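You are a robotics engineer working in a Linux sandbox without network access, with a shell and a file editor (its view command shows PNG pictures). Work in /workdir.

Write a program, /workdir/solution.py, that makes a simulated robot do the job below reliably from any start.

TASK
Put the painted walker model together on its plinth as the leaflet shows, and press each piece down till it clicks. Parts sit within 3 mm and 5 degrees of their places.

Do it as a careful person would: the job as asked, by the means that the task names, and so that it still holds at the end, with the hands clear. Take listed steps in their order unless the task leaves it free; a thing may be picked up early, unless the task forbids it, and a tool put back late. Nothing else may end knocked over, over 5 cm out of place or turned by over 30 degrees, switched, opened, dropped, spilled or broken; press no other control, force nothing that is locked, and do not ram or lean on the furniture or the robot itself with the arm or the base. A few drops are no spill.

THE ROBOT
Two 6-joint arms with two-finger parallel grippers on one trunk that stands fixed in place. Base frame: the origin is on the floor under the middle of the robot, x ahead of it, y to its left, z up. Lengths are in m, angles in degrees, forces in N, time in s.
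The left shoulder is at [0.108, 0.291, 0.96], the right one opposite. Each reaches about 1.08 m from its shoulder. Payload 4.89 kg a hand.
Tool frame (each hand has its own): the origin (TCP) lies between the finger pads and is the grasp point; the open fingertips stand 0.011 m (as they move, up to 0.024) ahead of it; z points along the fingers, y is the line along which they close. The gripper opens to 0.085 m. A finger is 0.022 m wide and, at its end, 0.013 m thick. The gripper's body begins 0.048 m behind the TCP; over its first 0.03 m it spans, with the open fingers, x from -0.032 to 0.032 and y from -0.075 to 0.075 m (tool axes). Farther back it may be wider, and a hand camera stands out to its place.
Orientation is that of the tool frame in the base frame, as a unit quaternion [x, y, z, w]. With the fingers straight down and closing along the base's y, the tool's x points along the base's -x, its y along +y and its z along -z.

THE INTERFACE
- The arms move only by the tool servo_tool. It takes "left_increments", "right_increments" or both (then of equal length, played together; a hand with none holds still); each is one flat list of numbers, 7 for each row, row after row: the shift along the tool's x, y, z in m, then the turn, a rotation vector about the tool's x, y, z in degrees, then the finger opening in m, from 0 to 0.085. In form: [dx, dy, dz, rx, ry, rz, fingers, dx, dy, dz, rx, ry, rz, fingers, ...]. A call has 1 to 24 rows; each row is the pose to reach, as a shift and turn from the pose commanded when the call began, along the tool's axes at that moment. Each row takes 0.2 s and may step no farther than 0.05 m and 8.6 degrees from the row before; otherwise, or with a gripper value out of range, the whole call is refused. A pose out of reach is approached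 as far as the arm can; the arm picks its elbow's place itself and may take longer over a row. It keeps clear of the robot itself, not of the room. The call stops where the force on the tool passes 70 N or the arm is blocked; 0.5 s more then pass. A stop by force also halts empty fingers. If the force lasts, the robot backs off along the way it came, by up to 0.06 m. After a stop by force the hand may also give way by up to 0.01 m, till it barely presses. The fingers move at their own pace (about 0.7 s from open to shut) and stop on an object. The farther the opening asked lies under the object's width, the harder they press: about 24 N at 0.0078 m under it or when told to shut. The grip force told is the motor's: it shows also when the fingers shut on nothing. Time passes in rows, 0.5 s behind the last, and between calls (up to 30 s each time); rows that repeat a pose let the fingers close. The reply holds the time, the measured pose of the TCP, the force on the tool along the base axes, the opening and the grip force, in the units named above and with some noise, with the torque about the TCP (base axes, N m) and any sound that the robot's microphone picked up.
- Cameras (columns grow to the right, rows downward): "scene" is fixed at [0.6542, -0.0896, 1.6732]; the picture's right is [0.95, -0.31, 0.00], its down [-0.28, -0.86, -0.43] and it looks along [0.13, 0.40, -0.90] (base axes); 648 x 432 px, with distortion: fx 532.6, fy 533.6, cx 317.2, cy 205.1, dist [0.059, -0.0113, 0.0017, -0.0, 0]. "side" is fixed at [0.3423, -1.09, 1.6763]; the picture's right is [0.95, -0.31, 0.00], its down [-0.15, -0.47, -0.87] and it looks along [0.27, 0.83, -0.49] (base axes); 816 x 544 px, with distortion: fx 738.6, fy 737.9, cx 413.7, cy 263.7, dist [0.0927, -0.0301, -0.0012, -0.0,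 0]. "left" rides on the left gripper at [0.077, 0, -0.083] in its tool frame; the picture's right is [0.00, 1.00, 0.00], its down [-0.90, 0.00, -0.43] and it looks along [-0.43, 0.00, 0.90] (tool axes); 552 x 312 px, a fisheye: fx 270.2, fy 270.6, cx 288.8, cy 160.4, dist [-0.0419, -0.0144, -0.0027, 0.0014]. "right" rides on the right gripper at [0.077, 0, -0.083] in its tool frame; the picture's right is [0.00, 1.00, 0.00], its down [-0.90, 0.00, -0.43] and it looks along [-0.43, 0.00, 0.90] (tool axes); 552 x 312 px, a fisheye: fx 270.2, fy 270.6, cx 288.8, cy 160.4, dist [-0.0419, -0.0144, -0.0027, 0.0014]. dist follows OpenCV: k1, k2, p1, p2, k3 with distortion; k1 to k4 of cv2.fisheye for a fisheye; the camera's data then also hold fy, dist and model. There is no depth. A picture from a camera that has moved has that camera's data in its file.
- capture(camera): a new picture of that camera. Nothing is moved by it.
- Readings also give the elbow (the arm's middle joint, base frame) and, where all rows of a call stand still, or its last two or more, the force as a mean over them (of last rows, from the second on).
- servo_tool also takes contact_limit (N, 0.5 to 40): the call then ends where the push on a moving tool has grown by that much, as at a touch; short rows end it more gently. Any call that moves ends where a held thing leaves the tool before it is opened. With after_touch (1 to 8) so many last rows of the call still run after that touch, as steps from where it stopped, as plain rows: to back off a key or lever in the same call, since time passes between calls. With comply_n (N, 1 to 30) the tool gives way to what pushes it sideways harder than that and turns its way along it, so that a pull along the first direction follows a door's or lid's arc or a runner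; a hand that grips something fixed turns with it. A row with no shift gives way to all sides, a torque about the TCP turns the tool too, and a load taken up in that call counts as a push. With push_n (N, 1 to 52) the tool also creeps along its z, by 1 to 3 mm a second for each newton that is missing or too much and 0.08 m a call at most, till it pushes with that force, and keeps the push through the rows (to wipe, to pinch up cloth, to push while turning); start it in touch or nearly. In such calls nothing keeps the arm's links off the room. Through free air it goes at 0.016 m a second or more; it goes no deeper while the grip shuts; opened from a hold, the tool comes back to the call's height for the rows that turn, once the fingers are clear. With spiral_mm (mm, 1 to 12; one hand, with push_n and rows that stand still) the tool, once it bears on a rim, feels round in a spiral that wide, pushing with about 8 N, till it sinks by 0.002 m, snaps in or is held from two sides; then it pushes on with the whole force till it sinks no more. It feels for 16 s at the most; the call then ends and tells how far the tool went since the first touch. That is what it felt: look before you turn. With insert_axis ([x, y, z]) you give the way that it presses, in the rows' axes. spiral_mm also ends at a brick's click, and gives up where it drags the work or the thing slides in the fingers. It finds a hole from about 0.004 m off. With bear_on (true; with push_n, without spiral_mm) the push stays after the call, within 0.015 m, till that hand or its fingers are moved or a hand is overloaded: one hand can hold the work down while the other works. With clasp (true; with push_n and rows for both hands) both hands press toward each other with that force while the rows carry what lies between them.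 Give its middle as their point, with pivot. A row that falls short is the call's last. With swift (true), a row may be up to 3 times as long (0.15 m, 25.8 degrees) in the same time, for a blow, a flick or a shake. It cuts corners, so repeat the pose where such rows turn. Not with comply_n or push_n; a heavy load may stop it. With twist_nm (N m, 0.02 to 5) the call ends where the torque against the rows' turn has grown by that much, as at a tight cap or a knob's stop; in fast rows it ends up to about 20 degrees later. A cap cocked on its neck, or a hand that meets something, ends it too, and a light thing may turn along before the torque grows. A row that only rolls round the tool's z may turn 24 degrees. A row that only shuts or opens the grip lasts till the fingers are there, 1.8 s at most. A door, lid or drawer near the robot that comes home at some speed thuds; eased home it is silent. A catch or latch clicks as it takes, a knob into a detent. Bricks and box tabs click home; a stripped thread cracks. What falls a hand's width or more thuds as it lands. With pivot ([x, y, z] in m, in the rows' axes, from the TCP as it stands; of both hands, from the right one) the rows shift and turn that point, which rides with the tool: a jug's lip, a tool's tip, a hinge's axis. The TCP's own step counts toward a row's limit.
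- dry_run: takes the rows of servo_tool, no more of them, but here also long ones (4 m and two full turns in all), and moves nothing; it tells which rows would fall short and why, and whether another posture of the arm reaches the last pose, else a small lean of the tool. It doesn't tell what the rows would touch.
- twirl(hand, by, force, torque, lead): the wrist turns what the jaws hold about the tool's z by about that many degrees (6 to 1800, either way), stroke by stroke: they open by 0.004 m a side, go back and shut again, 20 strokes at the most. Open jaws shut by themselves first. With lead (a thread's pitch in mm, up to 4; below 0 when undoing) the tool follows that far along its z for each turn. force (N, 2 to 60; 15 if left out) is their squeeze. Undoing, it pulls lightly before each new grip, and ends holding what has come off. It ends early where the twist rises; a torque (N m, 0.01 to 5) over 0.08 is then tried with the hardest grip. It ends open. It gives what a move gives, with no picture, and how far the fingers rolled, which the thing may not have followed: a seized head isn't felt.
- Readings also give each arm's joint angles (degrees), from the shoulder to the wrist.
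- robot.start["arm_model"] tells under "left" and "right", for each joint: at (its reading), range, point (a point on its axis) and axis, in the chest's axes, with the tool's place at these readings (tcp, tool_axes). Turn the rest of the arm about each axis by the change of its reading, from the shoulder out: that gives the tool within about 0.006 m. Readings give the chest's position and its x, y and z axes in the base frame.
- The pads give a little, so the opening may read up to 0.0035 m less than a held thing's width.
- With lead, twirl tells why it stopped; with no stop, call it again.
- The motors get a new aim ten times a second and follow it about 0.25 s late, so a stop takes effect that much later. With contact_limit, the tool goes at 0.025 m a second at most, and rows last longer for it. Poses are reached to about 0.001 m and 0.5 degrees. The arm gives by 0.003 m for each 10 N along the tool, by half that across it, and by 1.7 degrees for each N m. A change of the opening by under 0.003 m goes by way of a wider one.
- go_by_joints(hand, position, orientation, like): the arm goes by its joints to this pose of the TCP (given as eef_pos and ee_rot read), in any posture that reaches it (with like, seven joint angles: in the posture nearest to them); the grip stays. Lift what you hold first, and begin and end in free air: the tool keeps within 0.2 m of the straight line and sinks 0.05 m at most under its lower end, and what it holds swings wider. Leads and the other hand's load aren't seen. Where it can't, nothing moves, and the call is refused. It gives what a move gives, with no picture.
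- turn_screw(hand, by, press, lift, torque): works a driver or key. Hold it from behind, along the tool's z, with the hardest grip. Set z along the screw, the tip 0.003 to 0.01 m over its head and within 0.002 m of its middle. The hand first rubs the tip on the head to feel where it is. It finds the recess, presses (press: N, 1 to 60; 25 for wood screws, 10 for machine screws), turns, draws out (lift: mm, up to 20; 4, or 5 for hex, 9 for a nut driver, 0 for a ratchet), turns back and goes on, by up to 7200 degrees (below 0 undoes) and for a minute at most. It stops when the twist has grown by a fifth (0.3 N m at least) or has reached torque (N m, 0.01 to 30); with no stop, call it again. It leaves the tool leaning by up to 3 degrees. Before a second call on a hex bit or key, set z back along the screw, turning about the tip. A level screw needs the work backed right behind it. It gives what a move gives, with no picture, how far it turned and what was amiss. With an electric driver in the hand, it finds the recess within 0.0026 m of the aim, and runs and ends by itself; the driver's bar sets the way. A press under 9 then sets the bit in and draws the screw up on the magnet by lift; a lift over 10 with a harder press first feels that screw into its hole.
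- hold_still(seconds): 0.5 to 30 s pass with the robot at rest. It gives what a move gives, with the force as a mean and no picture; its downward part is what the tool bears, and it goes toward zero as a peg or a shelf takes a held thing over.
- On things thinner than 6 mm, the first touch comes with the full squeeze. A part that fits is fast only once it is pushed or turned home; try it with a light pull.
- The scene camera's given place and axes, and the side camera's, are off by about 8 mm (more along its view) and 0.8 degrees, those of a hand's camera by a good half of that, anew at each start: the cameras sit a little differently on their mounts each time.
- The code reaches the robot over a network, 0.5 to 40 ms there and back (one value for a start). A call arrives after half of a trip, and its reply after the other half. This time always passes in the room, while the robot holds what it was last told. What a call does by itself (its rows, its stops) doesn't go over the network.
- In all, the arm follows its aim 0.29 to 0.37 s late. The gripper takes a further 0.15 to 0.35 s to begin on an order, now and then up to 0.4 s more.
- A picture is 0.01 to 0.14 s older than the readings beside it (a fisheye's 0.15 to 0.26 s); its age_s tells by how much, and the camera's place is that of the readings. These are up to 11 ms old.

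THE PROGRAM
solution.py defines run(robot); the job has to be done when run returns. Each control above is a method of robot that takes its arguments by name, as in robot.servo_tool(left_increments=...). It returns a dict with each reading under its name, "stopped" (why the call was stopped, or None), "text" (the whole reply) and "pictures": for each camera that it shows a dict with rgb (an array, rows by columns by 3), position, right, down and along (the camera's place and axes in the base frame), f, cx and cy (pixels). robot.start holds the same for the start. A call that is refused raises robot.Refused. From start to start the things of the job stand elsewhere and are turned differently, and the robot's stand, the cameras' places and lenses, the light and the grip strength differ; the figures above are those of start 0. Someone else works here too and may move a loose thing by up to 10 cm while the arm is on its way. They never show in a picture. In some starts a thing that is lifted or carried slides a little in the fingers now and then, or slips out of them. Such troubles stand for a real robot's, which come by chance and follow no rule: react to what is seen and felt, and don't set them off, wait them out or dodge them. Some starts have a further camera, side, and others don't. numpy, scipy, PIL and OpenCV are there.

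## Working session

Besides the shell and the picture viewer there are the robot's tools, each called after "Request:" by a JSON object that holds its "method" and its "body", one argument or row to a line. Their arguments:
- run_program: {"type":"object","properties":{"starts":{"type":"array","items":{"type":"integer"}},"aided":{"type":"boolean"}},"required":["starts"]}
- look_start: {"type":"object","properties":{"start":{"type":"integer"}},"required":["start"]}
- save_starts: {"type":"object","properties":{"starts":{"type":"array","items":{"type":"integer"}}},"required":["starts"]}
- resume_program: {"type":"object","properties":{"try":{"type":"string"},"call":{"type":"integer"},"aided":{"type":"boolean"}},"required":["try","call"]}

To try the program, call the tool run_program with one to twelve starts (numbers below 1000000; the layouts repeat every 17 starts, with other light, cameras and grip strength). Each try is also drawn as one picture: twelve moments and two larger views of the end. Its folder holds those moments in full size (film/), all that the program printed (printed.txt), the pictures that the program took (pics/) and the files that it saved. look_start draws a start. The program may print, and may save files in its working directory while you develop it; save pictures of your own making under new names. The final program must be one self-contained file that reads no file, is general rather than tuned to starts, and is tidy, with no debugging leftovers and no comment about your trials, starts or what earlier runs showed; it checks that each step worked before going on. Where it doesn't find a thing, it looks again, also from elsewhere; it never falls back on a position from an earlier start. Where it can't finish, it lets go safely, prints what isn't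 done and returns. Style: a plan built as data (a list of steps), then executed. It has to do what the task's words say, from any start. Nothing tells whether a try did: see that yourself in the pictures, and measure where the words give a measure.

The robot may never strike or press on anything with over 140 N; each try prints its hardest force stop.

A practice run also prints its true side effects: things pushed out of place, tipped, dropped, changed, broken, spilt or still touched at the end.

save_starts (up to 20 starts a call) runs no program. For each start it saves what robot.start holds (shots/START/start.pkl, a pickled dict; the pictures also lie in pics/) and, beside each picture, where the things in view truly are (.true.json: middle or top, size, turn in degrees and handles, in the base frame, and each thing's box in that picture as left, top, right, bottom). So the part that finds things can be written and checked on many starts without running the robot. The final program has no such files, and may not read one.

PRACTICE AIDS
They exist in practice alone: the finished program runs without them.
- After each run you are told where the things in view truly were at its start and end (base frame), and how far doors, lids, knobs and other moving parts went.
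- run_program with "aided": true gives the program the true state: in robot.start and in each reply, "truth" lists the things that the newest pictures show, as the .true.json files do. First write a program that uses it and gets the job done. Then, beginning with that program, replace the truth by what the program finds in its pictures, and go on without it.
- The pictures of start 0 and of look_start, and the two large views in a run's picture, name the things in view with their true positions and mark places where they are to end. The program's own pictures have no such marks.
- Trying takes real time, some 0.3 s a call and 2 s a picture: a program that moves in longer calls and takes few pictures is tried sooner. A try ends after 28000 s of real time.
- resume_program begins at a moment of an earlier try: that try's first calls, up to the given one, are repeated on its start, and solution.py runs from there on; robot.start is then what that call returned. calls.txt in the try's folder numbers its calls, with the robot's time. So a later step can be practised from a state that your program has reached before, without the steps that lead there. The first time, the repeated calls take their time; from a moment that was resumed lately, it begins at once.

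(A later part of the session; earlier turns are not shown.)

View /workdir/v/s0.png

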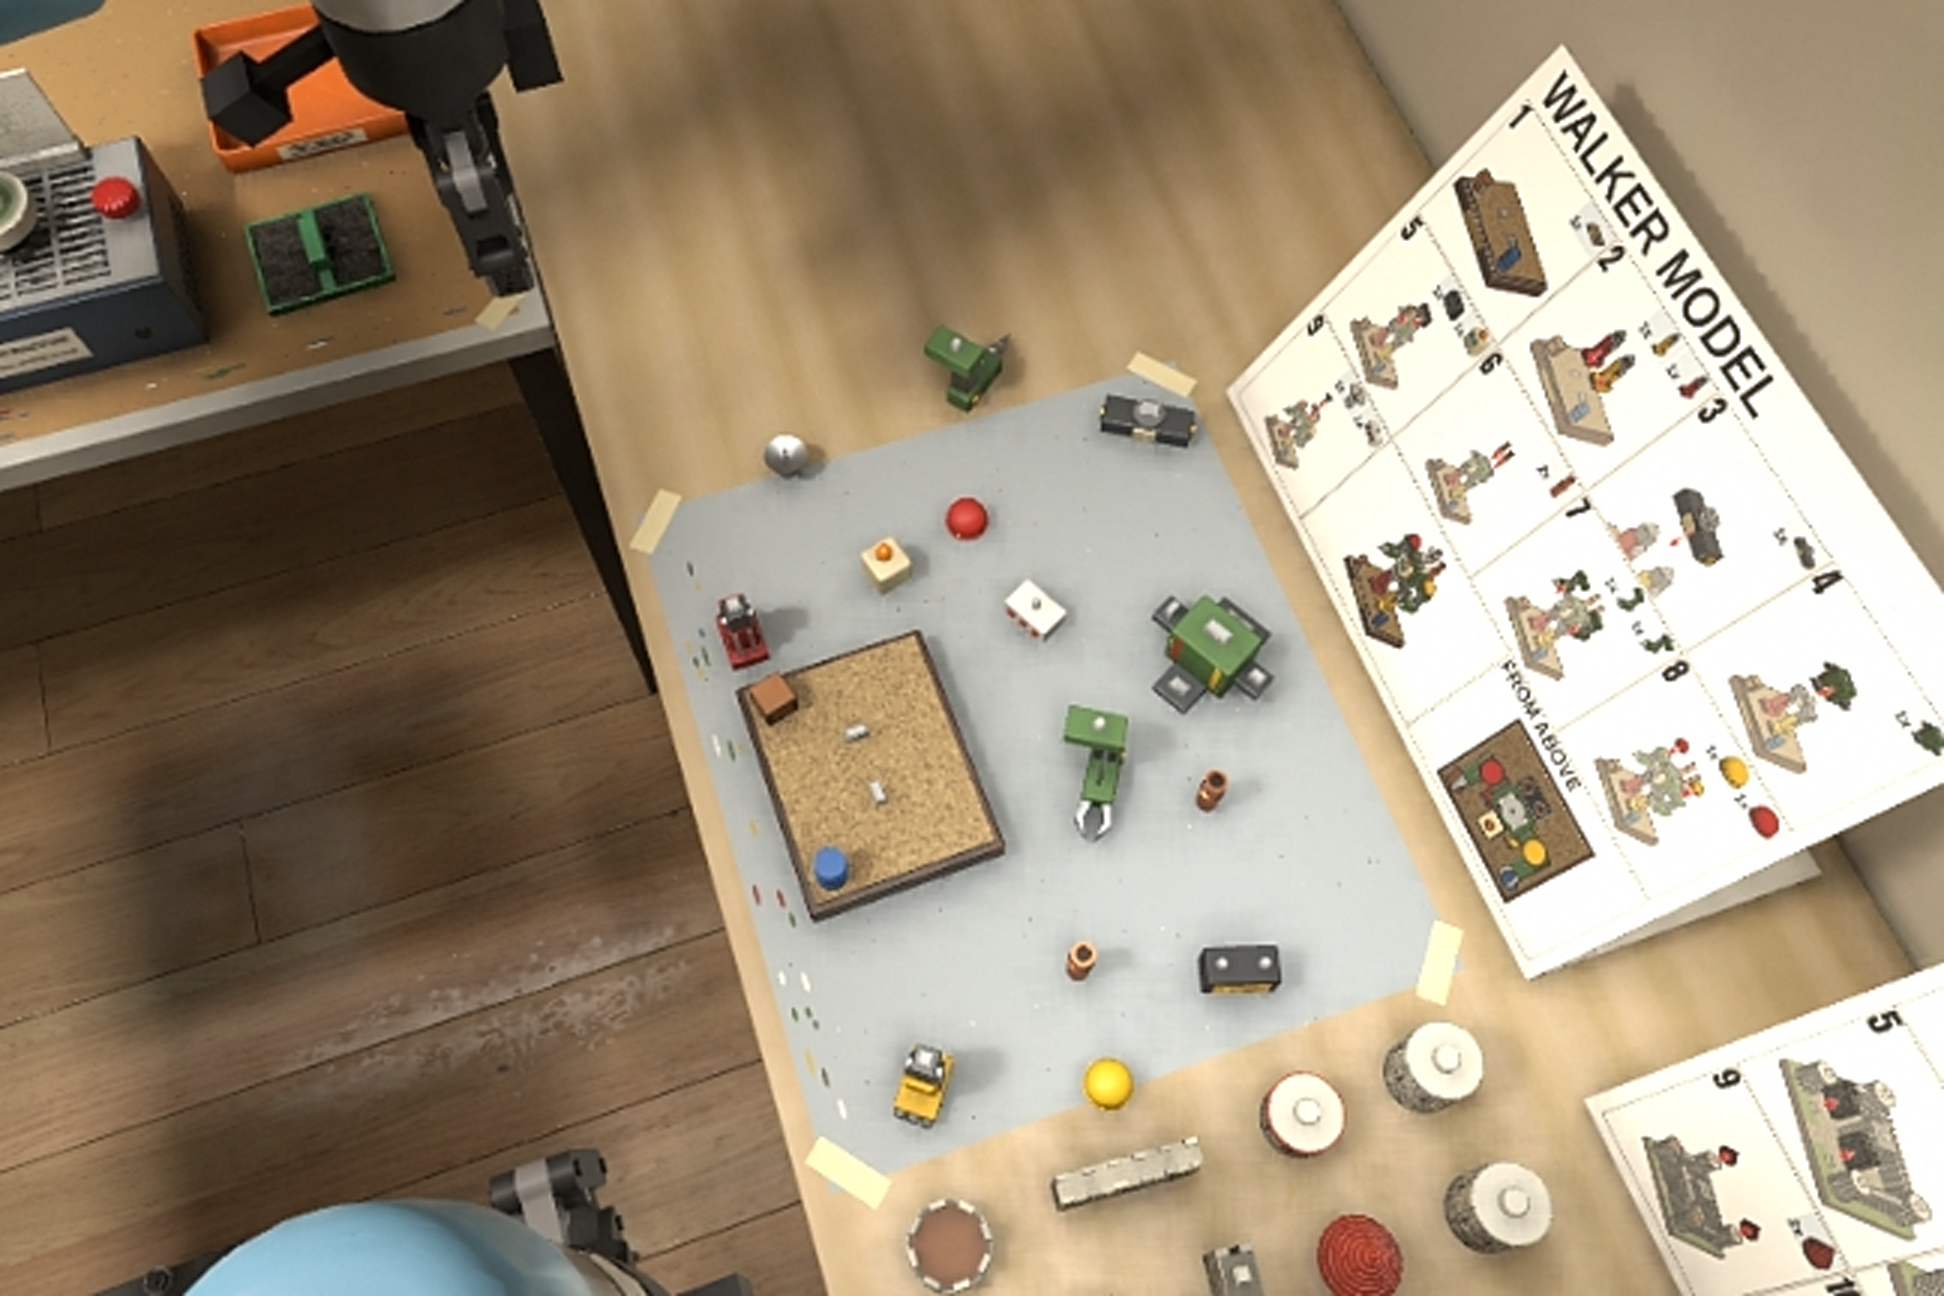

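View /workdir/v/sc0.png

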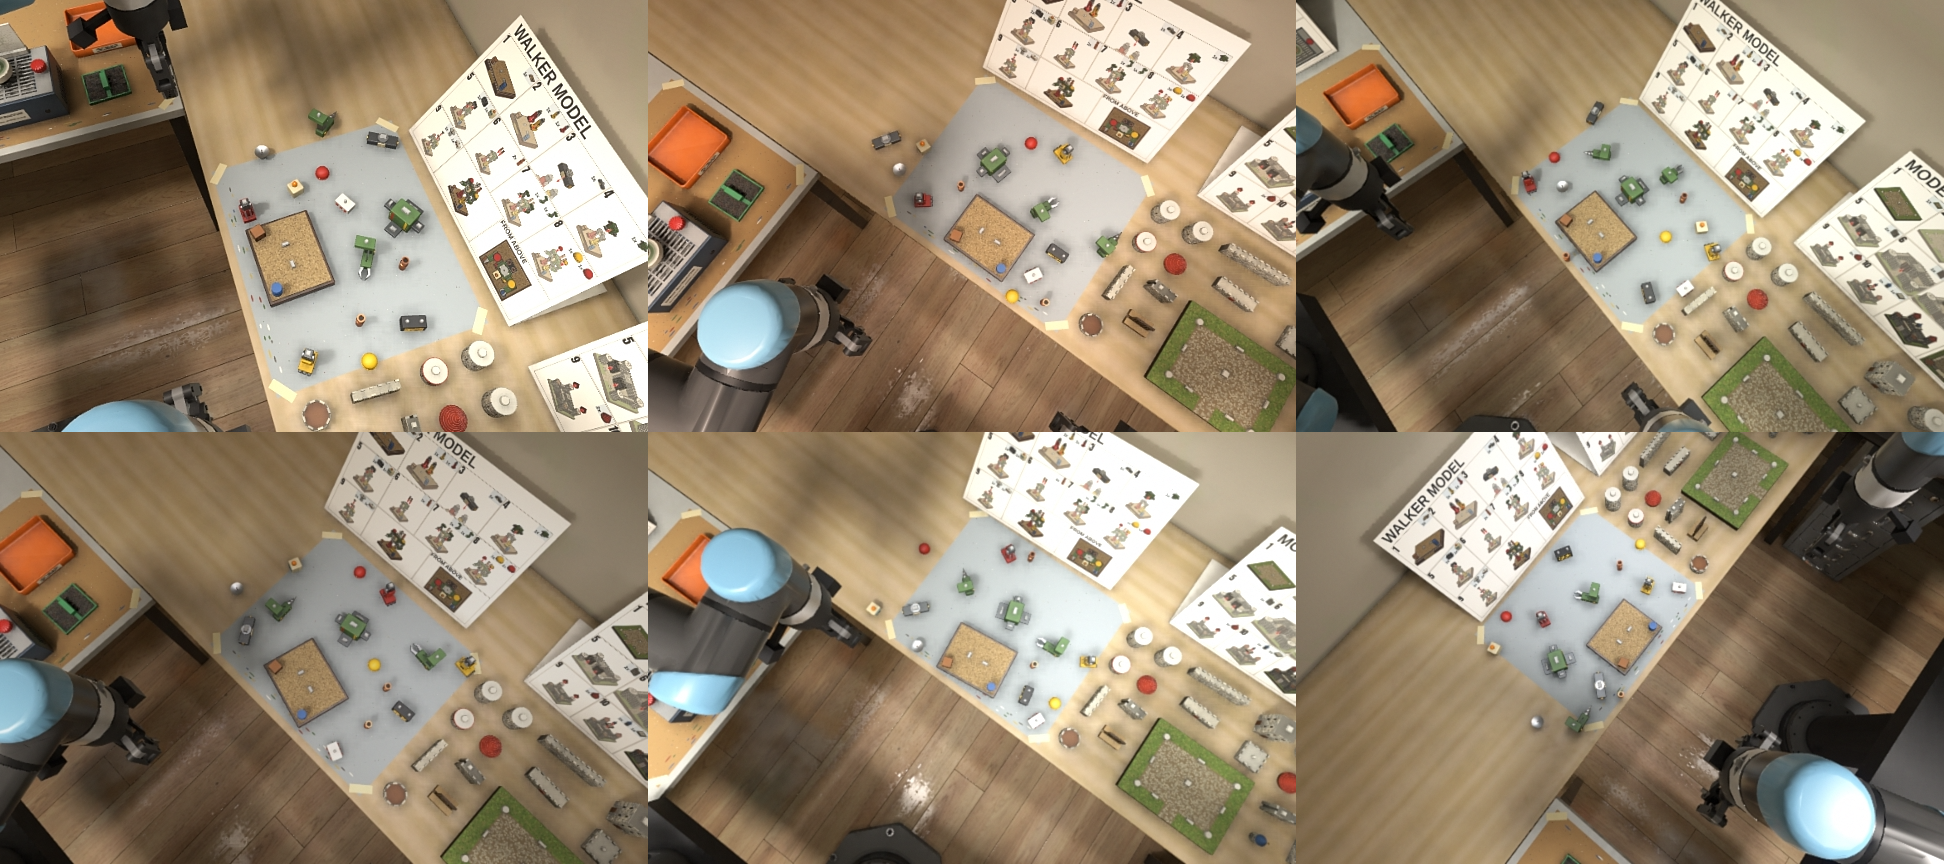

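View /workdir/v/sc1.png

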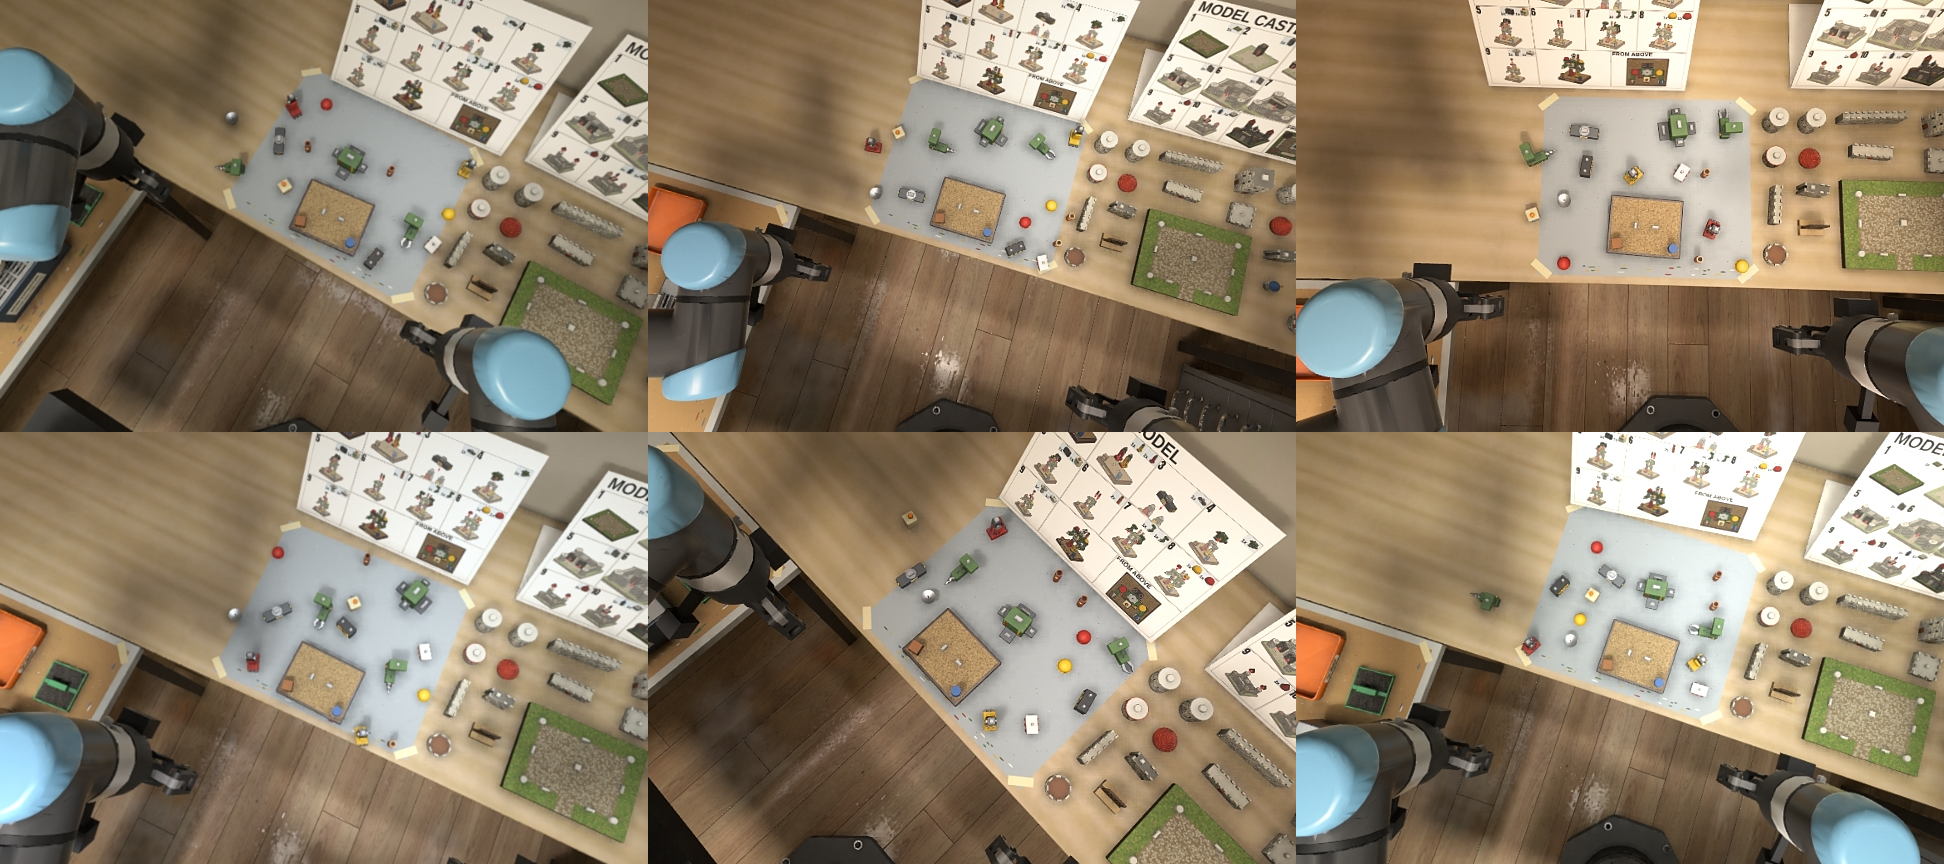

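View /workdir/v/sc2.png

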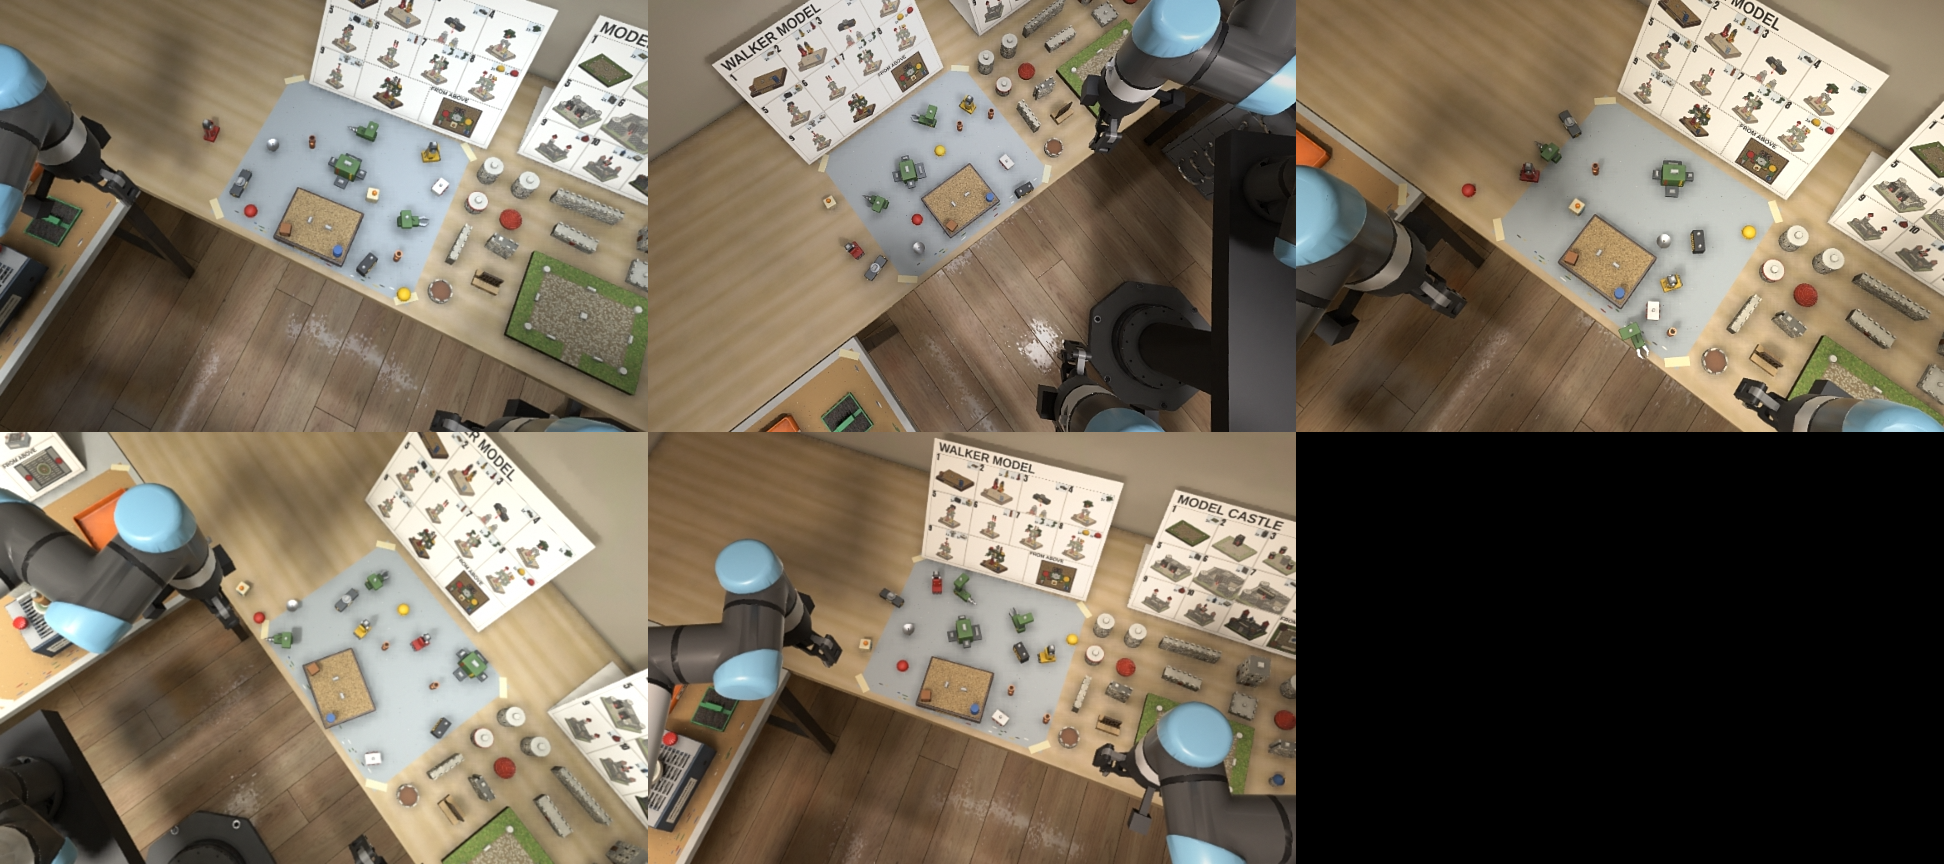

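```bash
cd /workdir; python3 -c "
import json,pickle,numpy as np
np.set_printoptions(precision=3,suppress=True,linewidth=200)
from collections import defaultdict
D=defaultdict(list)
keys=set()
for i in range(17):
    t=json.load(open(f'shots/{i}/pics/000_scene.true.json'))
    d=pickle.load(open(f'shots/{i}/start.pkl','rb'))
    print(i,len(t['things']),list(d['pictures']),d['left_eef_pos'],d['right_eef_pos'],d['chest position'],d['pictures']['scene']['position'], d['pictures']['scene']['f'], d['pictures']['left']['f'],d['pictures']['left']['rgb'].shape)
    for th in t['things']:
        keys|=set(th)
        D[th['name']].append(th['centre']+th['size']+[th['yaw'],th['tilt']]+th['foot_top_z'])
print(keys)
for k,v in D.items():
    v=np.array(v);print(k,len(v));print('  ',v.min(0));print('  ',v.max(0))
print(np.array(D['walker plinth']))
"
```

```text
0 16 ['scene', 'right', 'left', 'side'] [0.6088, 0.4813, 1.0129] [0.5561, -0.0703, 1.0632] [-0.0001, 0.0001, 0.9599] [ 0.654 -0.09   1.673] 532.6 270.2 (312, 552, 3)
1 16 ['scene', 'right', 'left', 'side'] [0.4888, 0.3869, 1.0145] [0.5603, -0.0225, 0.9952] [-0.0002, 0.0, 0.9601] [0.614 0.239 1.737] 476.2 270.2 (312, 552, 3)
2 16 ['scene', 'right', 'left', 'side'] [0.4297, 0.467, 0.991] [0.5551, -0.0773, 1.0043] [-0.0002, 0.0001, 0.96] [0.558 0.026 1.729] 445.6 270.2 (312, 552, 3)
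3 16 ['scene', 'right', 'left', 'side'] [0.4594, 0.3961, 1.0221] [0.5577, -0.055, 1.0008] [-0.0002, -0.0001, 0.96] [0.611 0.16  1.743] 482.5 270.2 (312, 552, 3)
4 16 ['scene', 'right', 'left', 'side'] [0.6737, 0.4007, 1.052] [0.5438, -0.1352, 1.0556] [-0.0001, -0.0001, 0.9601] [0.689 0.129 1.783] 448.2 270.2 (312, 552, 3)
5 16 ['scene', 'right', 'left', 'side'] [0.4791, 0.4007, 1.0711] [0.5581, -0.053, 1.0217] [0.0001, -0.0, 0.9601] [0.652 0.461 1.721] 404.7 270.2 (312, 552, 3)
6 16 ['scene', 'right', 'left', 'side'] [0.5515, 0.5356, 1.0315] [0.5607, 0.0043, 0.9827] [-0.0, 0.0, 0.9601] [0.498 0.179 1.718] 462.8 270.2 (312, 552, 3)
7 16 ['scene', 'right', 'left', 'side'] [0.6014, 0.4265, 0.9884] [0.5484, -0.1152, 1.0893] [0.0, -0.0, 0.96] [0.655 0.133 1.764] 447.6 270.2 (312, 552, 3)
8 16 ['scene', 'right', 'left', 'side'] [0.5873, 0.4568, 1.0522] [0.5592, -0.037, 1.0727] [-0.0001, 0.0, 0.96] [0.631 0.233 1.748] 485.1 270.2 (312, 552, 3)
9 16 ['scene', 'right', 'left', 'side'] [0.5218, 0.4147, 1.0873] [0.5575, -0.0582, 1.0243] [-0.0001, 0.0, 0.96] [0.62  0.207 1.729] 469.8 270.2 (312, 552, 3)
10 16 ['scene', 'right', 'left', 'side'] [0.5476, 0.3782, 1.0663] [0.5514, -0.0994, 1.0496] [-0.0, -0.0003, 0.9601] [0.591 0.059 1.706] 510.3 270.2 (312, 552, 3)
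11 16 ['scene', 'right', 'left', 'side'] [0.4837, 0.4229, 1.0762] [0.5601, -0.0222, 1.0214] [0.0, -0.0, 0.9599] [0.614 0.23  1.723] 454.8 270.2 (312, 552, 3)
12 16 ['scene', 'right', 'left', 'side'] [0.627, 0.4734, 0.9913] [0.5341, -0.1699, 1.0312] [-0.0, -0.0001, 0.96] [0.477 0.032 1.734] 509.8 270.2 (312, 552, 3)
13 16 ['scene', 'right', 'left', 'side'] [0.5602, 0.0226, 1.0573] [0.5347, -0.4246, 1.0446] [0.0, -0.0001, 0.9599] [ 0.725 -0.098  1.745] 420.2 270.2 (312, 552, 3)
14 16 ['scene', 'right', 'left', 'side'] [0.5009, 0.3581, 1.0713] [0.6282, -0.1077, 1.014] [-0.0, 0.0, 0.9601] [0.559 0.106 1.71 ] 513.1 270.2 (312, 552, 3)
15 16 ['scene', 'right', 'left', 'side'] [0.5873, 0.4534, 1.0261] [0.5583, -0.0462, 1.072] [0.0, -0.0, 0.96] [0.596 0.153 1.764] 449.4 270.2 (312, 552, 3)
16 16 ['scene', 'right', 'left', 'side'] [0.5621, 0.4964, 1.0878] [0.5539, -0.0853, 1.0659] [0.0001, -0.0, 0.9599] [0.29  0.099 2.006] 594.7 270.2 (312, 552, 3)
{'tilt', 'centre', 'name', 'size', 'foot_top_z', 'box', 'yaw'}
walker plinth 17
   [   0.694   -0.309    0.763    0.15     0.12     0.047 -135.       0.       0.74     0.787]
   [  0.812   0.29    0.763   0.15    0.12    0.047 -83.      0.      0.74    0.787]
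red leg 17
   [   0.663   -0.157    0.772    0.024    0.035    0.065 -179.       0.       0.74     0.805]
   [  1.05    0.483   0.772   0.024   0.035   0.065 152.      0.      0.74    0.805]
yellow leg 17
   [   0.672   -0.554    0.772    0.024    0.035    0.065 -153.       0.       0.74     0.805]
   [  1.053   0.301   0.772   0.024   0.035   0.065 162.      0.      0.74    0.805]
hip block 17
   [   0.702   -0.122    0.752    0.06     0.022    0.025 -179.       0.       0.74     0.765]
   [  0.968   0.581   0.752   0.06    0.022   0.025 172.      0.      0.74    0.765]
green torso 17
   [   0.832   -0.36     0.762    0.082    0.079    0.045 -150.       0.       0.74     0.785]
   [  1.007   0.421   0.762   0.082   0.079   0.045 166.      0.      0.74    0.785]
cream cockpit 17
   [   0.651   -0.261    0.756    0.025    0.025    0.032 -165.       0.       0.74     0.772]
   [  1.077   0.543   0.756   0.025   0.025   0.032 165.      0.      0.74    0.772]
black engine 17
   [   0.619   -0.354    0.756    0.042    0.021    0.033 -168.       0.       0.74     0.773]
   [  1.016   0.409   0.756   0.042   0.021   0.033 163.      0.      0.74    0.773]
copper exhaust pipe 34
   [   0.623   -0.536    0.759    0.014    0.014    0.038 -168.       0.       0.74     0.778]
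   [  1.072   0.395   0.759   0.014   0.014   0.038 168.      0.      0.74    0.778]
drill arm 17
   [   0.643   -0.273    0.769    0.037    0.067    0.059 -178.       0.       0.74     0.799]
   [  1.023   0.557   0.769   0.037   0.067   0.059 179.      0.      0.74    0.799]
red shoulder dome 17
   [   0.643   -0.249    0.748    0.028    0.028    0.016 -166.       0.       0.74     0.756]
   [  1.024   0.536   0.748   0.028   0.028   0.016 173.      0.      0.74    0.756]
claw arm 17
   [   0.617   -0.509    0.769    0.038    0.065    0.059 -175.       0.       0.74     0.799]
   [  0.997   0.369   0.769   0.038   0.065   0.059 174.      0.      0.74    0.799]
yellow shoulder dome 17
   [   0.653   -0.428    0.748    0.028    0.028    0.016 -160.       0.       0.74     0.756]
   [  0.927   0.345   0.748   0.028   0.028   0.016 179.      0.      0.74    0.756]
white signal pod 17
   [   0.653   -0.42     0.751    0.034    0.022    0.023 -152.       0.       0.74     0.763]
   [  0.984   0.293   0.751   0.034   0.022   0.023 175.      0.      0.74    0.763]
radar dish 17
   [   0.698   -0.181    0.75     0.028    0.028    0.02  -177.       0.       0.74     0.76 ]
   [  0.913   0.577   0.75    0.028   0.028   0.02  113.      0.      0.74    0.76 ]
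round battlement 12
   [   0.557   -0.472    0.749    0.045    0.045    0.019 -135.       0.       0.74     0.759]
   [  0.778   0.01    0.749   0.045   0.045   0.019 -90.      0.      0.74    0.759]
portcullis 3
   [  0.735  -0.114   0.767   0.039   0.004   0.047 -90.      0.      0.744   0.791]
   [  0.735  -0.064   0.767   0.039   0.004   0.047 -90.      0.      0.744   0.791]
red thumb nut 2
   [0.472 0.675 0.824 0.026 0.026 0.016 0.    0.    0.816 0.832]
   [0.472 0.675 0.824 0.026 0.026 0.016 0.    0.    0.816 0.832]
[[   0.717    0.225    0.763    0.15     0.12     0.047  -89.       0.       0.74     0.787]
 [   0.754    0.276    0.763    0.15     0.12     0.047  -91.       0.       0.74     0.787]
 [   0.712    0.275    0.763    0.15     0.12     0.047  -90.       0.       0.74     0.787]
 [   0.711    0.29     0.763    0.15     0.12     0.047 -105.       0.       0.74     0.787]
 [   0.799    0.179    0.763    0.15     0.12     0.047  -83.       0.       0.74     0.787]
 [   0.762    0.275    0.763    0.15     0.12     0.047  -90.       0.       0.74     0.787]
 [   0.712    0.272    0.763    0.15     0.12     0.047  -84.       0.       0.74     0.787]
 [   0.812    0.175    0.763    0.15     0.12     0.047  -90.       0.       0.74     0.787]
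 [   0.728    0.176    0.763    0.15     0.12     0.047  -94.       0.       0.74     0.787]
 [   0.746    0.276    0.763    0.15     0.12     0.047  -93.       0.       0.74     0.787]
 [   0.704    0.214    0.763    0.15     0.12     0.047  -91.       0.       0.74     0.787]
 [   0.713    0.2      0.763    0.15     0.12     0.047  -91.       0.       0.74     0.787]
 [   0.794    0.177    0.763    0.15     0.12     0.047  -88.       0.       0.74     0.787]
 [   0.769   -0.309    0.763    0.15     0.12     0.047 -135.       0.       0.74     0.787]
 [   0.712    0.225    0.763    0.15     0.12     0.047  -90.       0.       0.74     0.787]
 [   0.695    0.226    0.763    0.15     0.12     0.047 -106.       0.       0.74     0.787]
 [   0.694    0.28     0.763    0.15     0.12     0.047  -86.       0.       0.74     0.787]]
```

Request:
{"method": "look_start", "body": {
  "start": 8
}}

```text
time_s: 0.0
left_eef_pos: [0.5873, 0.4568, 1.0522]
left_ee_rot: [0.0, 1.0, 0.0, 0.0]
left_contact_force: [-0.7, -0.1, 0.0]
left_wrist_torque: [-0.07, -0.03, 0.02]
left_grip_width: 0.085
left_finger_force: 0.0
left_joint angles: [-18.7, 4.0, 0.0, 99.2, 103.2, 90.0, -18.7]
left_elbow: [0.0901, 0.4233, 1.3836]
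right_eef_pos: [0.5592, -0.037, 1.0727]
right_ee_rot: [0.001, 1.0, 0.001, 0.0]
right_contact_force: [0.5, 0.0, 0.4]
right_wrist_torque: [-0.03, 0.01, 0.0]
right_grip_width: 0.085
right_finger_force: 0.1
right_joint angles: [25.2, 17.2, 0.0, 80.3, 97.6, 90.0, 25.2]
right_elbow: [0.1712, -0.3643, 1.3676]
chest position: [-0.0001, 0.0, 0.96]
chest axes: [[1.0, -0.0004, 0.0], [0.0004, 1.0, 0.0], [0.0, 0.0, 1.0]]
pictures: runs/002_start8/pics/000_scene.png, runs/002_start8/pics/000_right.png, runs/002_start8/pics/000_left.png, runs/002_start8/pics/000_side.png
```

View /workdir/runs/002_start8/pics/000_scene.png

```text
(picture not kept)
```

```bash
cd /workdir; python3 -c "
import cv2,numpy as np
ims=[cv2.imread(f'shots/{i}/pics/000_side.png') for i in [0,3,13,16]]
cv2.imwrite(f'v/a.png',np.vstack([np.hstack(ims[:2]),np.hstack(ims[2:])]))
ims=[cv2.imread(f'shots/{i}/pics/000_left.png') for i in [0,1,2,3,4,5,6,13,16]]
cv2.imwrite(f'v/b.png',np.vstack([np.hstack(ims[:3]),np.hstack(ims[3:6]),np.hstack(ims[6:])]))
"
```

```text
(no output)
```

View /workdir/v/a.png

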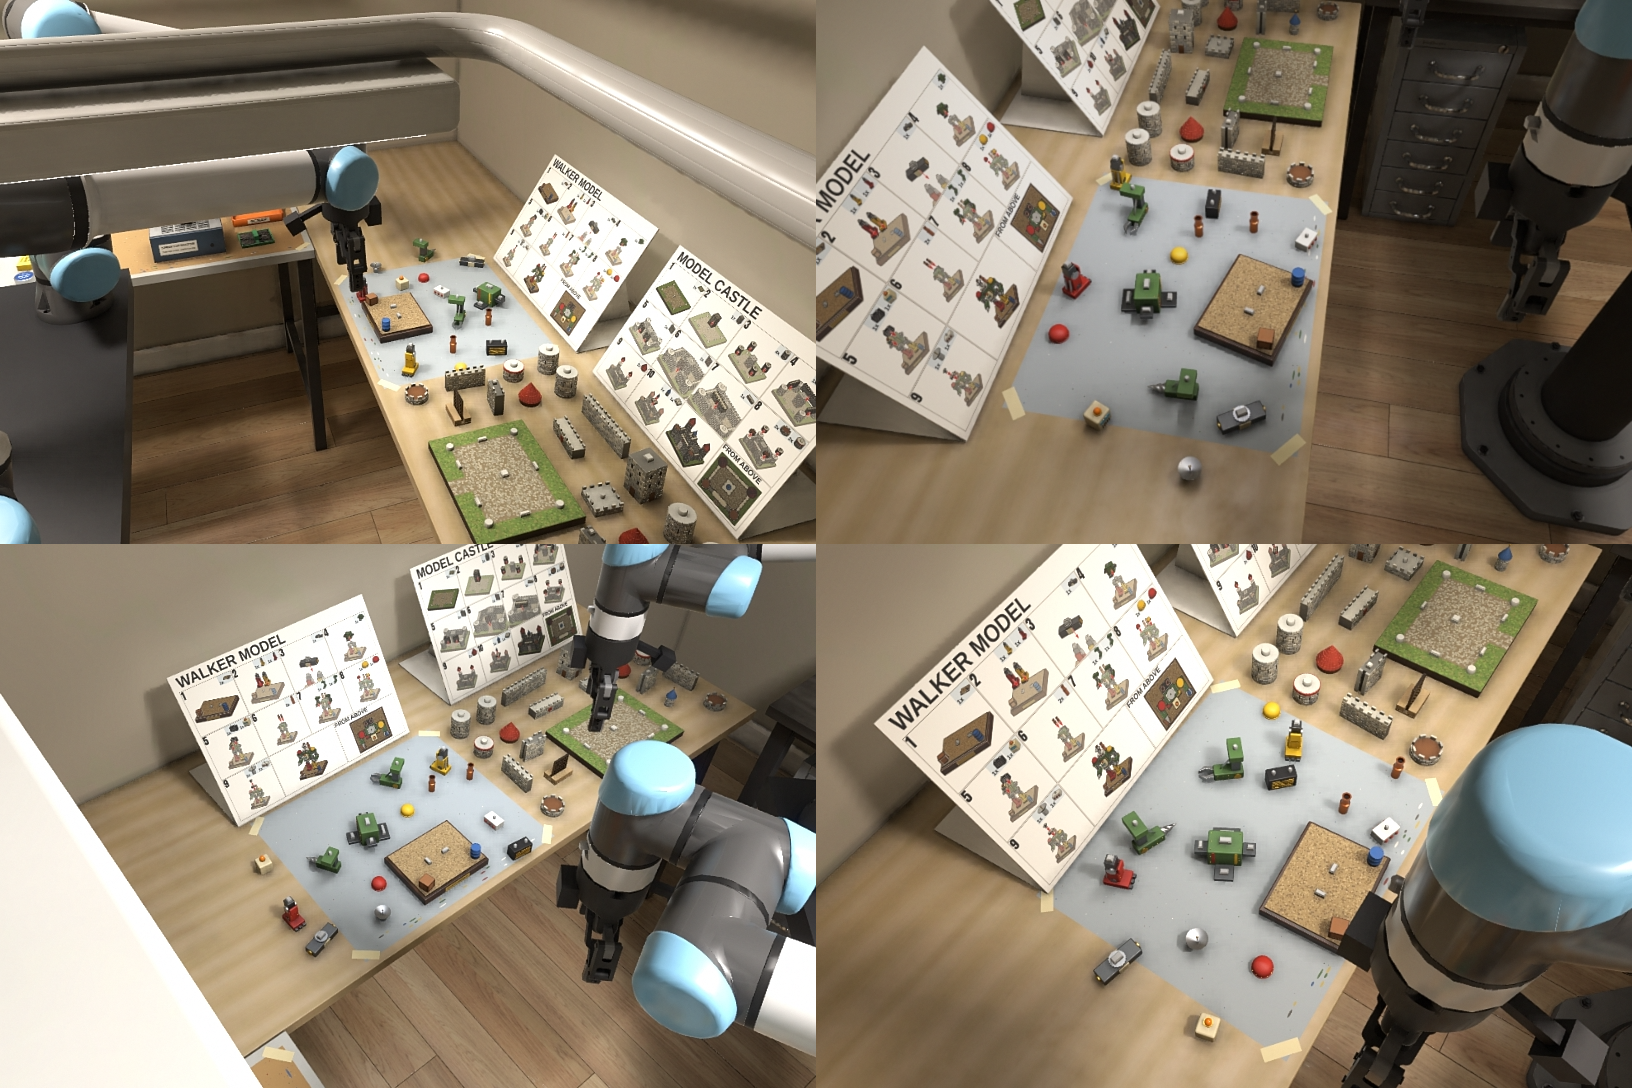

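View /workdir/v/b.png

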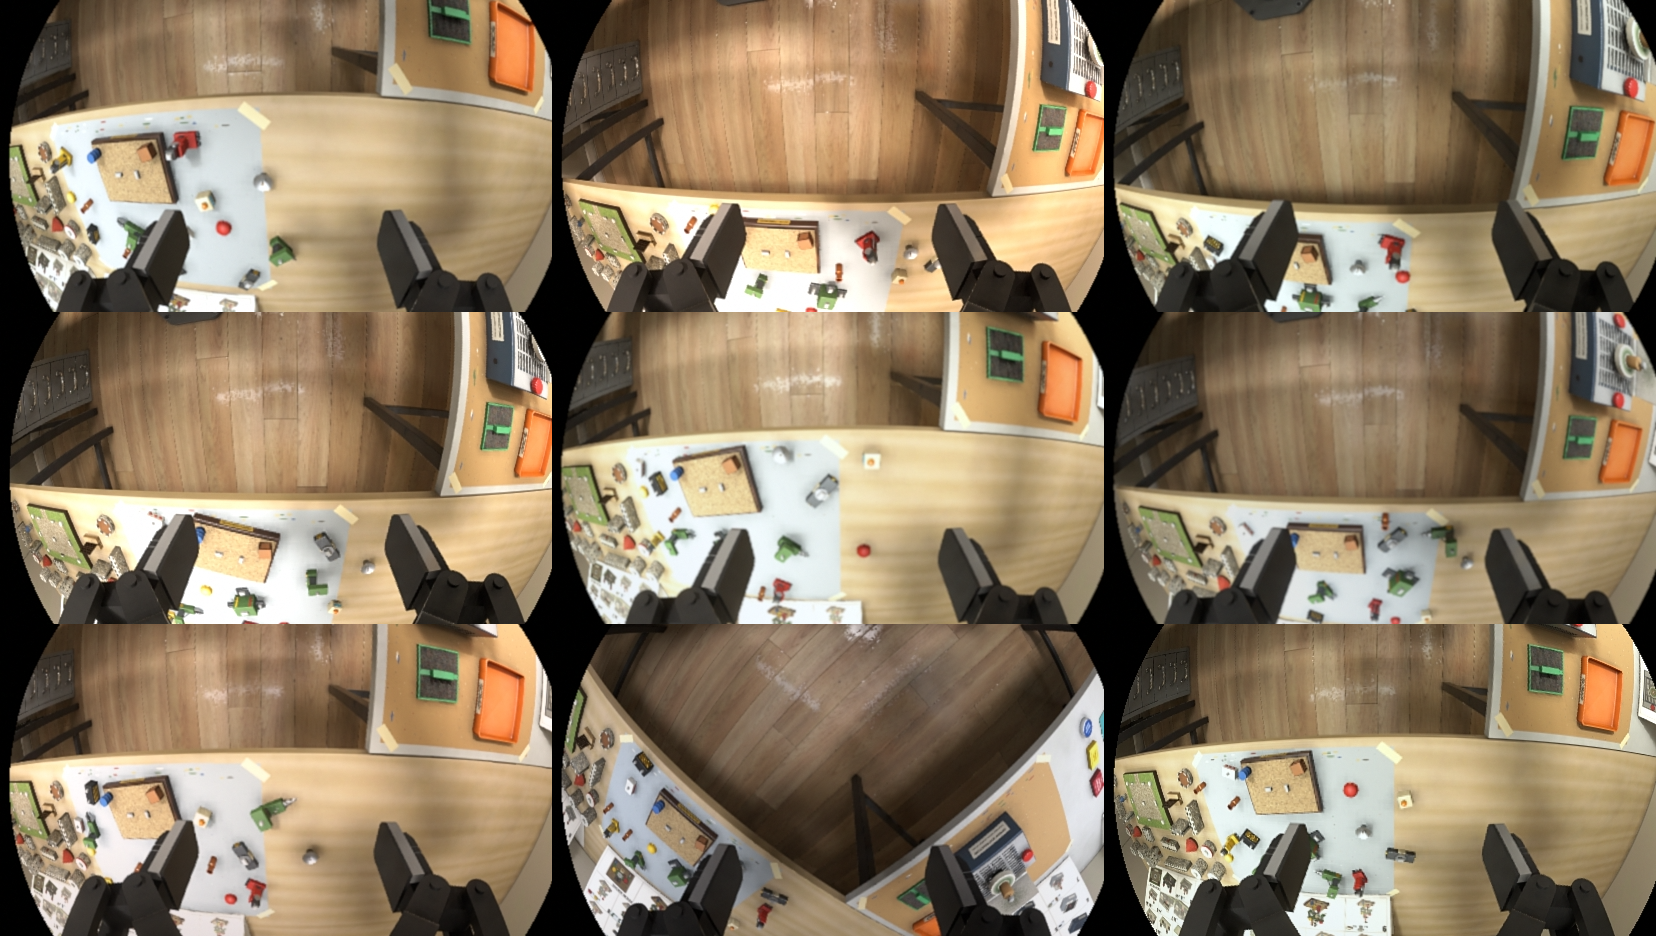

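```bash
cd /workdir; mkdir -p dev; cat > dev/cam.py <<'E'
import numpy as np, cv2, json, pickle
def rays(c, uv):
    uv=np.asarray(uv,float).reshape(-1,1,2)
    K=np.array([[c['f'],0,c['cx']],[0,c.get('fy',c['f']),c['cy']],[0,0,1]])
    if c['model']=='fisheye': n=cv2.fisheye.undistortPoints(uv,K,np.array(c['dist'],float))
    else: n=cv2.undistortPoints(uv,K,np.array(c['dist'],float))
    n=n.reshape(-1,2)
    R=np.array([c['right'],c['down'],c['along']]).T
    d=np.c_[n,np.ones(len(n))]@R.T
    return d/np.linalg.norm(d,axis=1,keepdims=True)
def tri(obs):
    A=np.zeros((3,3));b=np.zeros(3)
    for c,uv in obs:
        d=rays(c,uv)[0];M=np.eye(3)-np.outer(d,d);A+=M;b+=M@np.array(c['position'])
    return np.linalg.solve(A,b)
def proj(c,P):
    R=np.array([c['right'],c['down'],c['along']]).T
    q=(np.asarray(P,float).reshape(-1,3)-np.array(c['position']))@R
    k=c['dist']
    if c['model']=='fisheye':
        r=np.hypot(q[:,0],q[:,1])+1e-12;t=np.arctan2(r,q[:,2]);t2=t*t
        s=t*(1+t2*(k[0]+t2*(k[1]+t2*(k[2]+t2*k[3]))))/r
        x,y=q[:,0]*s,q[:,1]*s
    else:
        a,b=q[:,0]/q[:,2],q[:,1]/q[:,2];r2=a*a+b*b;s=1+k[0]*r2+k[1]*r2*r2+k[4]*r2**3
        x=a*s+2*k[2]*a*b+k[3]*(r2+2*a*a);y=b*s+k[2]*(r2+2*b*b)+2*k[3]*a*b
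    return np.c_[x*c['f']+c['cx'],y*c.get('fy',c['f'])+c['cy']]
E
cd dev; python3 -c "
from cam import *
np.set_printoptions(precision=3,suppress=True,linewidth=200)
d=pickle.load(open('../shots/0/start.pkl','rb'))['pictures']
for a,b in [((521,15),(555,155)),((409,130),(494,258)),((510,326),(577,351))]:
    print(tri([(d['scene'],a),(d['side'],b)]))
for i in range(17):
    t=json.load(open(f'../shots/{i}/pics/000_scene.true.json'))
    s=''
    for th in t['things'][:15]:
        c=np.array(th['centre'][:2]);l=np.linalg.norm(c-[.06,.42]);r=np.linalg.norm(c-[.06,-.42])
        s+=' %s%3d'%('L' if l<r else 'R',min(l,r)*100)
    c=np.array(t['things'][0]['centre'][:2])
    print('%2d'%i,s,'plinth L %.2f R %.2f'%(np.linalg.norm(c-[.06,.42]),np.linalg.norm(c-[.06,-.42])))
print([th['name'] for th in t['things']])
for i in [0,5,13]:
    d=pickle.load(open(f'../shots/{i}/start.pkl','rb'));print(d['arm_model']['left']['point'],d['arm_model']['right']['point'][0])
"
```

```text
[1.191 0.431 1.007]
[1.036 0.421 0.753]
[ 1.044 -0.001  0.752]
 0  L 68 L 61 L 73 L 90 L 90 L 71 L 90 L 81 L 88 L 81 L 77 L 81 L 83 L 79 L 67 plinth L 0.69 R 0.92
 1  L 70 L 67 L 95 L 75 L 83 L 77 L 79 L 71 L 74 L 90 L 92 L 83 L 67 L 73 L 70 plinth L 0.71 R 0.98
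 2  L 66 L 60 L 89 L 84 L 78 L 88 L 72 L 58 L 88 L 76 L 69 L 89 L 80 L 80 L 65 plinth L 0.67 R 0.95
 3  L 66 L 92 L 97 L 64 L 81 L 82 L 81 L 73 L 80 L 73 L 91 L 91 L 80 L 65 L 70 plinth L 0.66 R 0.96
 4  L 77 L100 R 96 L 75 L 91 L 69 L 82 L 87 L103 L 87 L 88 L 93 R 86 R 81 L 69 plinth L 0.78 R 0.95
 5  L 71 L 88 L 78 L 67 L 78 L 93 L 98 L 86 L 62 L 67 L 96 L 86 L 89 L 74 L 74 plinth L 0.72 R 0.99
 6  L 66 L 83 L 95 L 74 L 78 L 65 L 67 L 82 L 76 L 63 L 87 L 76 L 86 L 79 L 75 plinth L 0.67 R 0.95
 7  L 79 L 83 R107 L 75 L 97 L 88 L 79 R 82 R 88 L 90 L 85 L100 R 91 R 79 L 72 plinth L 0.79 R 0.96
 8  L 71 L 76 L 80 L 87 L 93 L 68 L 80 L 69 L 86 L 82 L 59 L 98 R 71 L 84 L 72 plinth L 0.71 R 0.90
 9  L 70 L 66 L 67 L 78 L 97 L 88 L 82 L 98 L 70 L 80 L 91 L 82 L 82 L 89 L 74 plinth L 0.70 R 0.98
10  L 67 L 89 L 70 L 69 L 81 L 77 R 86 L 94 L 93 L 77 L 92 R 96 L 86 L 77 L 69 plinth L 0.68 R 0.90
11  L 68 L 60 L 76 L 81 L 82 L 75 L 74 L 87 L 93 L 67 L 85 L 82 L 69 L 72 L 64 plinth L 0.69 R 0.90
12  L 77 L 82 L105 L 74 L 90 L 89 L 78 L 90 L 84 L 99 L 71 L 91 R 78 R101 L 85 plinth L 0.77 R 0.95
13  R 71 R 97 R 73 R 93 R 84 R102 R 56 R 73 R 67 R 92 R 82 R 83 R 77 R 60 R 82 plinth L 1.02 R 0.72
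14  L 68 L 70 L 75 L 84 L 89 L 70 L 84 L 71 L 79 L 75 L 61 L 64 L 94 L 70 L 78 plinth L 0.68 R 0.92
15  L 66 L 87 L 76 L 77 L 96 L 60 L 85 L 86 L 79 L 58 L 58 L 86 L 87 L 70 L 66 plinth L 0.66 R 0.91
16  L 64 L 87 L 84 L 80 L 77 L 66 L 80 L 72 L 72 L 87 L 64 L 88 L 91 L 65 L 73 plinth L 0.65 R 0.94
['walker plinth', 'red leg', 'yellow leg', 'hip block', 'green torso', 'cream cockpit', 'black engine', 'copper exhaust pipe', 'copper exhaust pipe', 'drill arm', 'red shoulder dome', 'claw arm', 'yellow shoulder dome', 'white signal pod', 'radar dish', 'portcullis']
[[0.06, 0.42, 0.0], [0.1082, 0.2907, 0.0], [0.1082, 0.2907, 0.0], [0.1225, 0.4358, 0.4201], [0.4706, 0.5656, 0.2949], [0.5149, 0.4466, 0.2949], [0.6086, 0.4816, 0.1949]] [0.06, -0.42, 0.0]
[[0.06, 0.42, 0.0], [0.0981, 0.2874, 0.0], [0.0981, 0.2874, 0.0], [-0.024, 0.3886, 0.4155], [0.3479, 0.4955, 0.353], [0.383, 0.3734, 0.353], [0.4791, 0.4011, 0.253]] [0.06, -0.42, 0.0]
[[0.06, 0.42, 0.0], [-0.0013, 0.2963, 0.0], [-0.0013, 0.2963, 0.0], [0.1801, 0.3527, 0.4021], [0.5269, 0.1809, 0.3395], [0.4705, 0.0671, 0.3395], [0.5601, 0.0227, 0.2395]] [0.06, -0.42, 0.0]
```

```bash
cd /workdir; cat > dev/base.py <<'E'
import time, pickle
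import numpy as np, cv2
from scipy.spatial.transform import Rotation as Rot
np.set_printoptions(precision=4,suppress=True,linewidth=200)
DOWN=np.diag([-1.,1.,-1.])
def rz(a): return Rot.from_euler('z',a,degrees=True).as_matrix()
def ry(a): return Rot.from_euler('y',a,degrees=True).as_matrix()
def rx(a): return Rot.from_euler('x',a,degrees=True).as_matrix()
class Arm:
    def __init__(s,robot,hand):
        s.r=robot;s.h=hand;s.sync(robot.start);s.g=min(0.085,robot.start[hand+'_grip_width'])
    def sync(s,o):
        s.o=o;s.p=np.array(o[s.h+'_eef_pos']);s.R=Rot.from_quat(o[s.h+'_ee_rot']).as_matrix()
    def meas(s):
        o=s.o;return np.array(o[s.h+'_eef_pos']),Rot.from_quat(o[s.h+'_ee_rot']).as_matrix()
    def move(s,p=None,R=None,g=None,step=0.04,turn=8,hold=0,**kw):
        p=s.p if p is None else np.array(p,float);R=s.R if R is None else R
        if g is not None:s.g=g
        rv=Rot.from_matrix(s.R.T@R).as_rotvec()
        n=max(1,int(np.ceil(max(np.linalg.norm(p-s.p)/step,np.degrees(np.linalg.norm(rv))/turn))))
        W=[(s.p+(p-s.p)*k/n,s.R@Rot.from_rotvec(rv*k/n).as_matrix()) for k in range(1,n+1)]+[(p,R)]*hold
        while W:
            ch,W=W[:20],W[20:]
            rows=[]
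            for a,b in ch: rows+=list(s.R.T@(a-s.p))+list(Rot.from_matrix(s.R.T@b).as_rotvec(degrees=True))+[s.g]
            o=s.r.servo_tool(**{s.h+'_increments':[float(x) for x in rows]},**kw)
            s.o=o
            if o['stopped']:
                print('STOP',o['stopped']);s.sync(o);return o
            s.p,s.R=ch[-1]
        return o
    def shot(s):
        return s.r.capture(camera=s.h)['pictures'][s.h]
CAMP=np.array([0.077,0,-0.083]);CAMA=np.array([-0.43,0,0.903])
E
cat dev/base.py > solution.py; cat >> solution.py <<'E'
def run(robot):
    a=Arm(robot,'left')
    o=a.move([0.75,0.3,1.0]);print(o['text']);print(o.keys(),o['pictures'].keys())
    t=time.time();o=robot.capture(camera='left');print(o['text'],o.keys(),time.time()-t)
    print([x for x in dir(robot) if not x.startswith('_')])
    R=ry(-33)@DOWN
    pics=[]
    up=np.array([0.155,0,0.254]);
    for v in [0.2,0.48,0.74]:
        for y in ([0.365,0.26,0.16,0.055] if v!=0.48 else [0.055,0.16,0.26,0.365]):
            T=np.array([1.04,y,0.753])+up*v
            c=T-R@CAMA*0.155
            p=c-R@CAMP
            o=a.move(p,R,hold=2)
            print(p,o['left_eef_pos'],o['time_s'])
            pics.append(a.shot())
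    pickle.dump(pics,open('leaf.pkl','wb'))
    a.move([0.75,0.3,1.0],DOWN)
E
```

```text
(no output)
```

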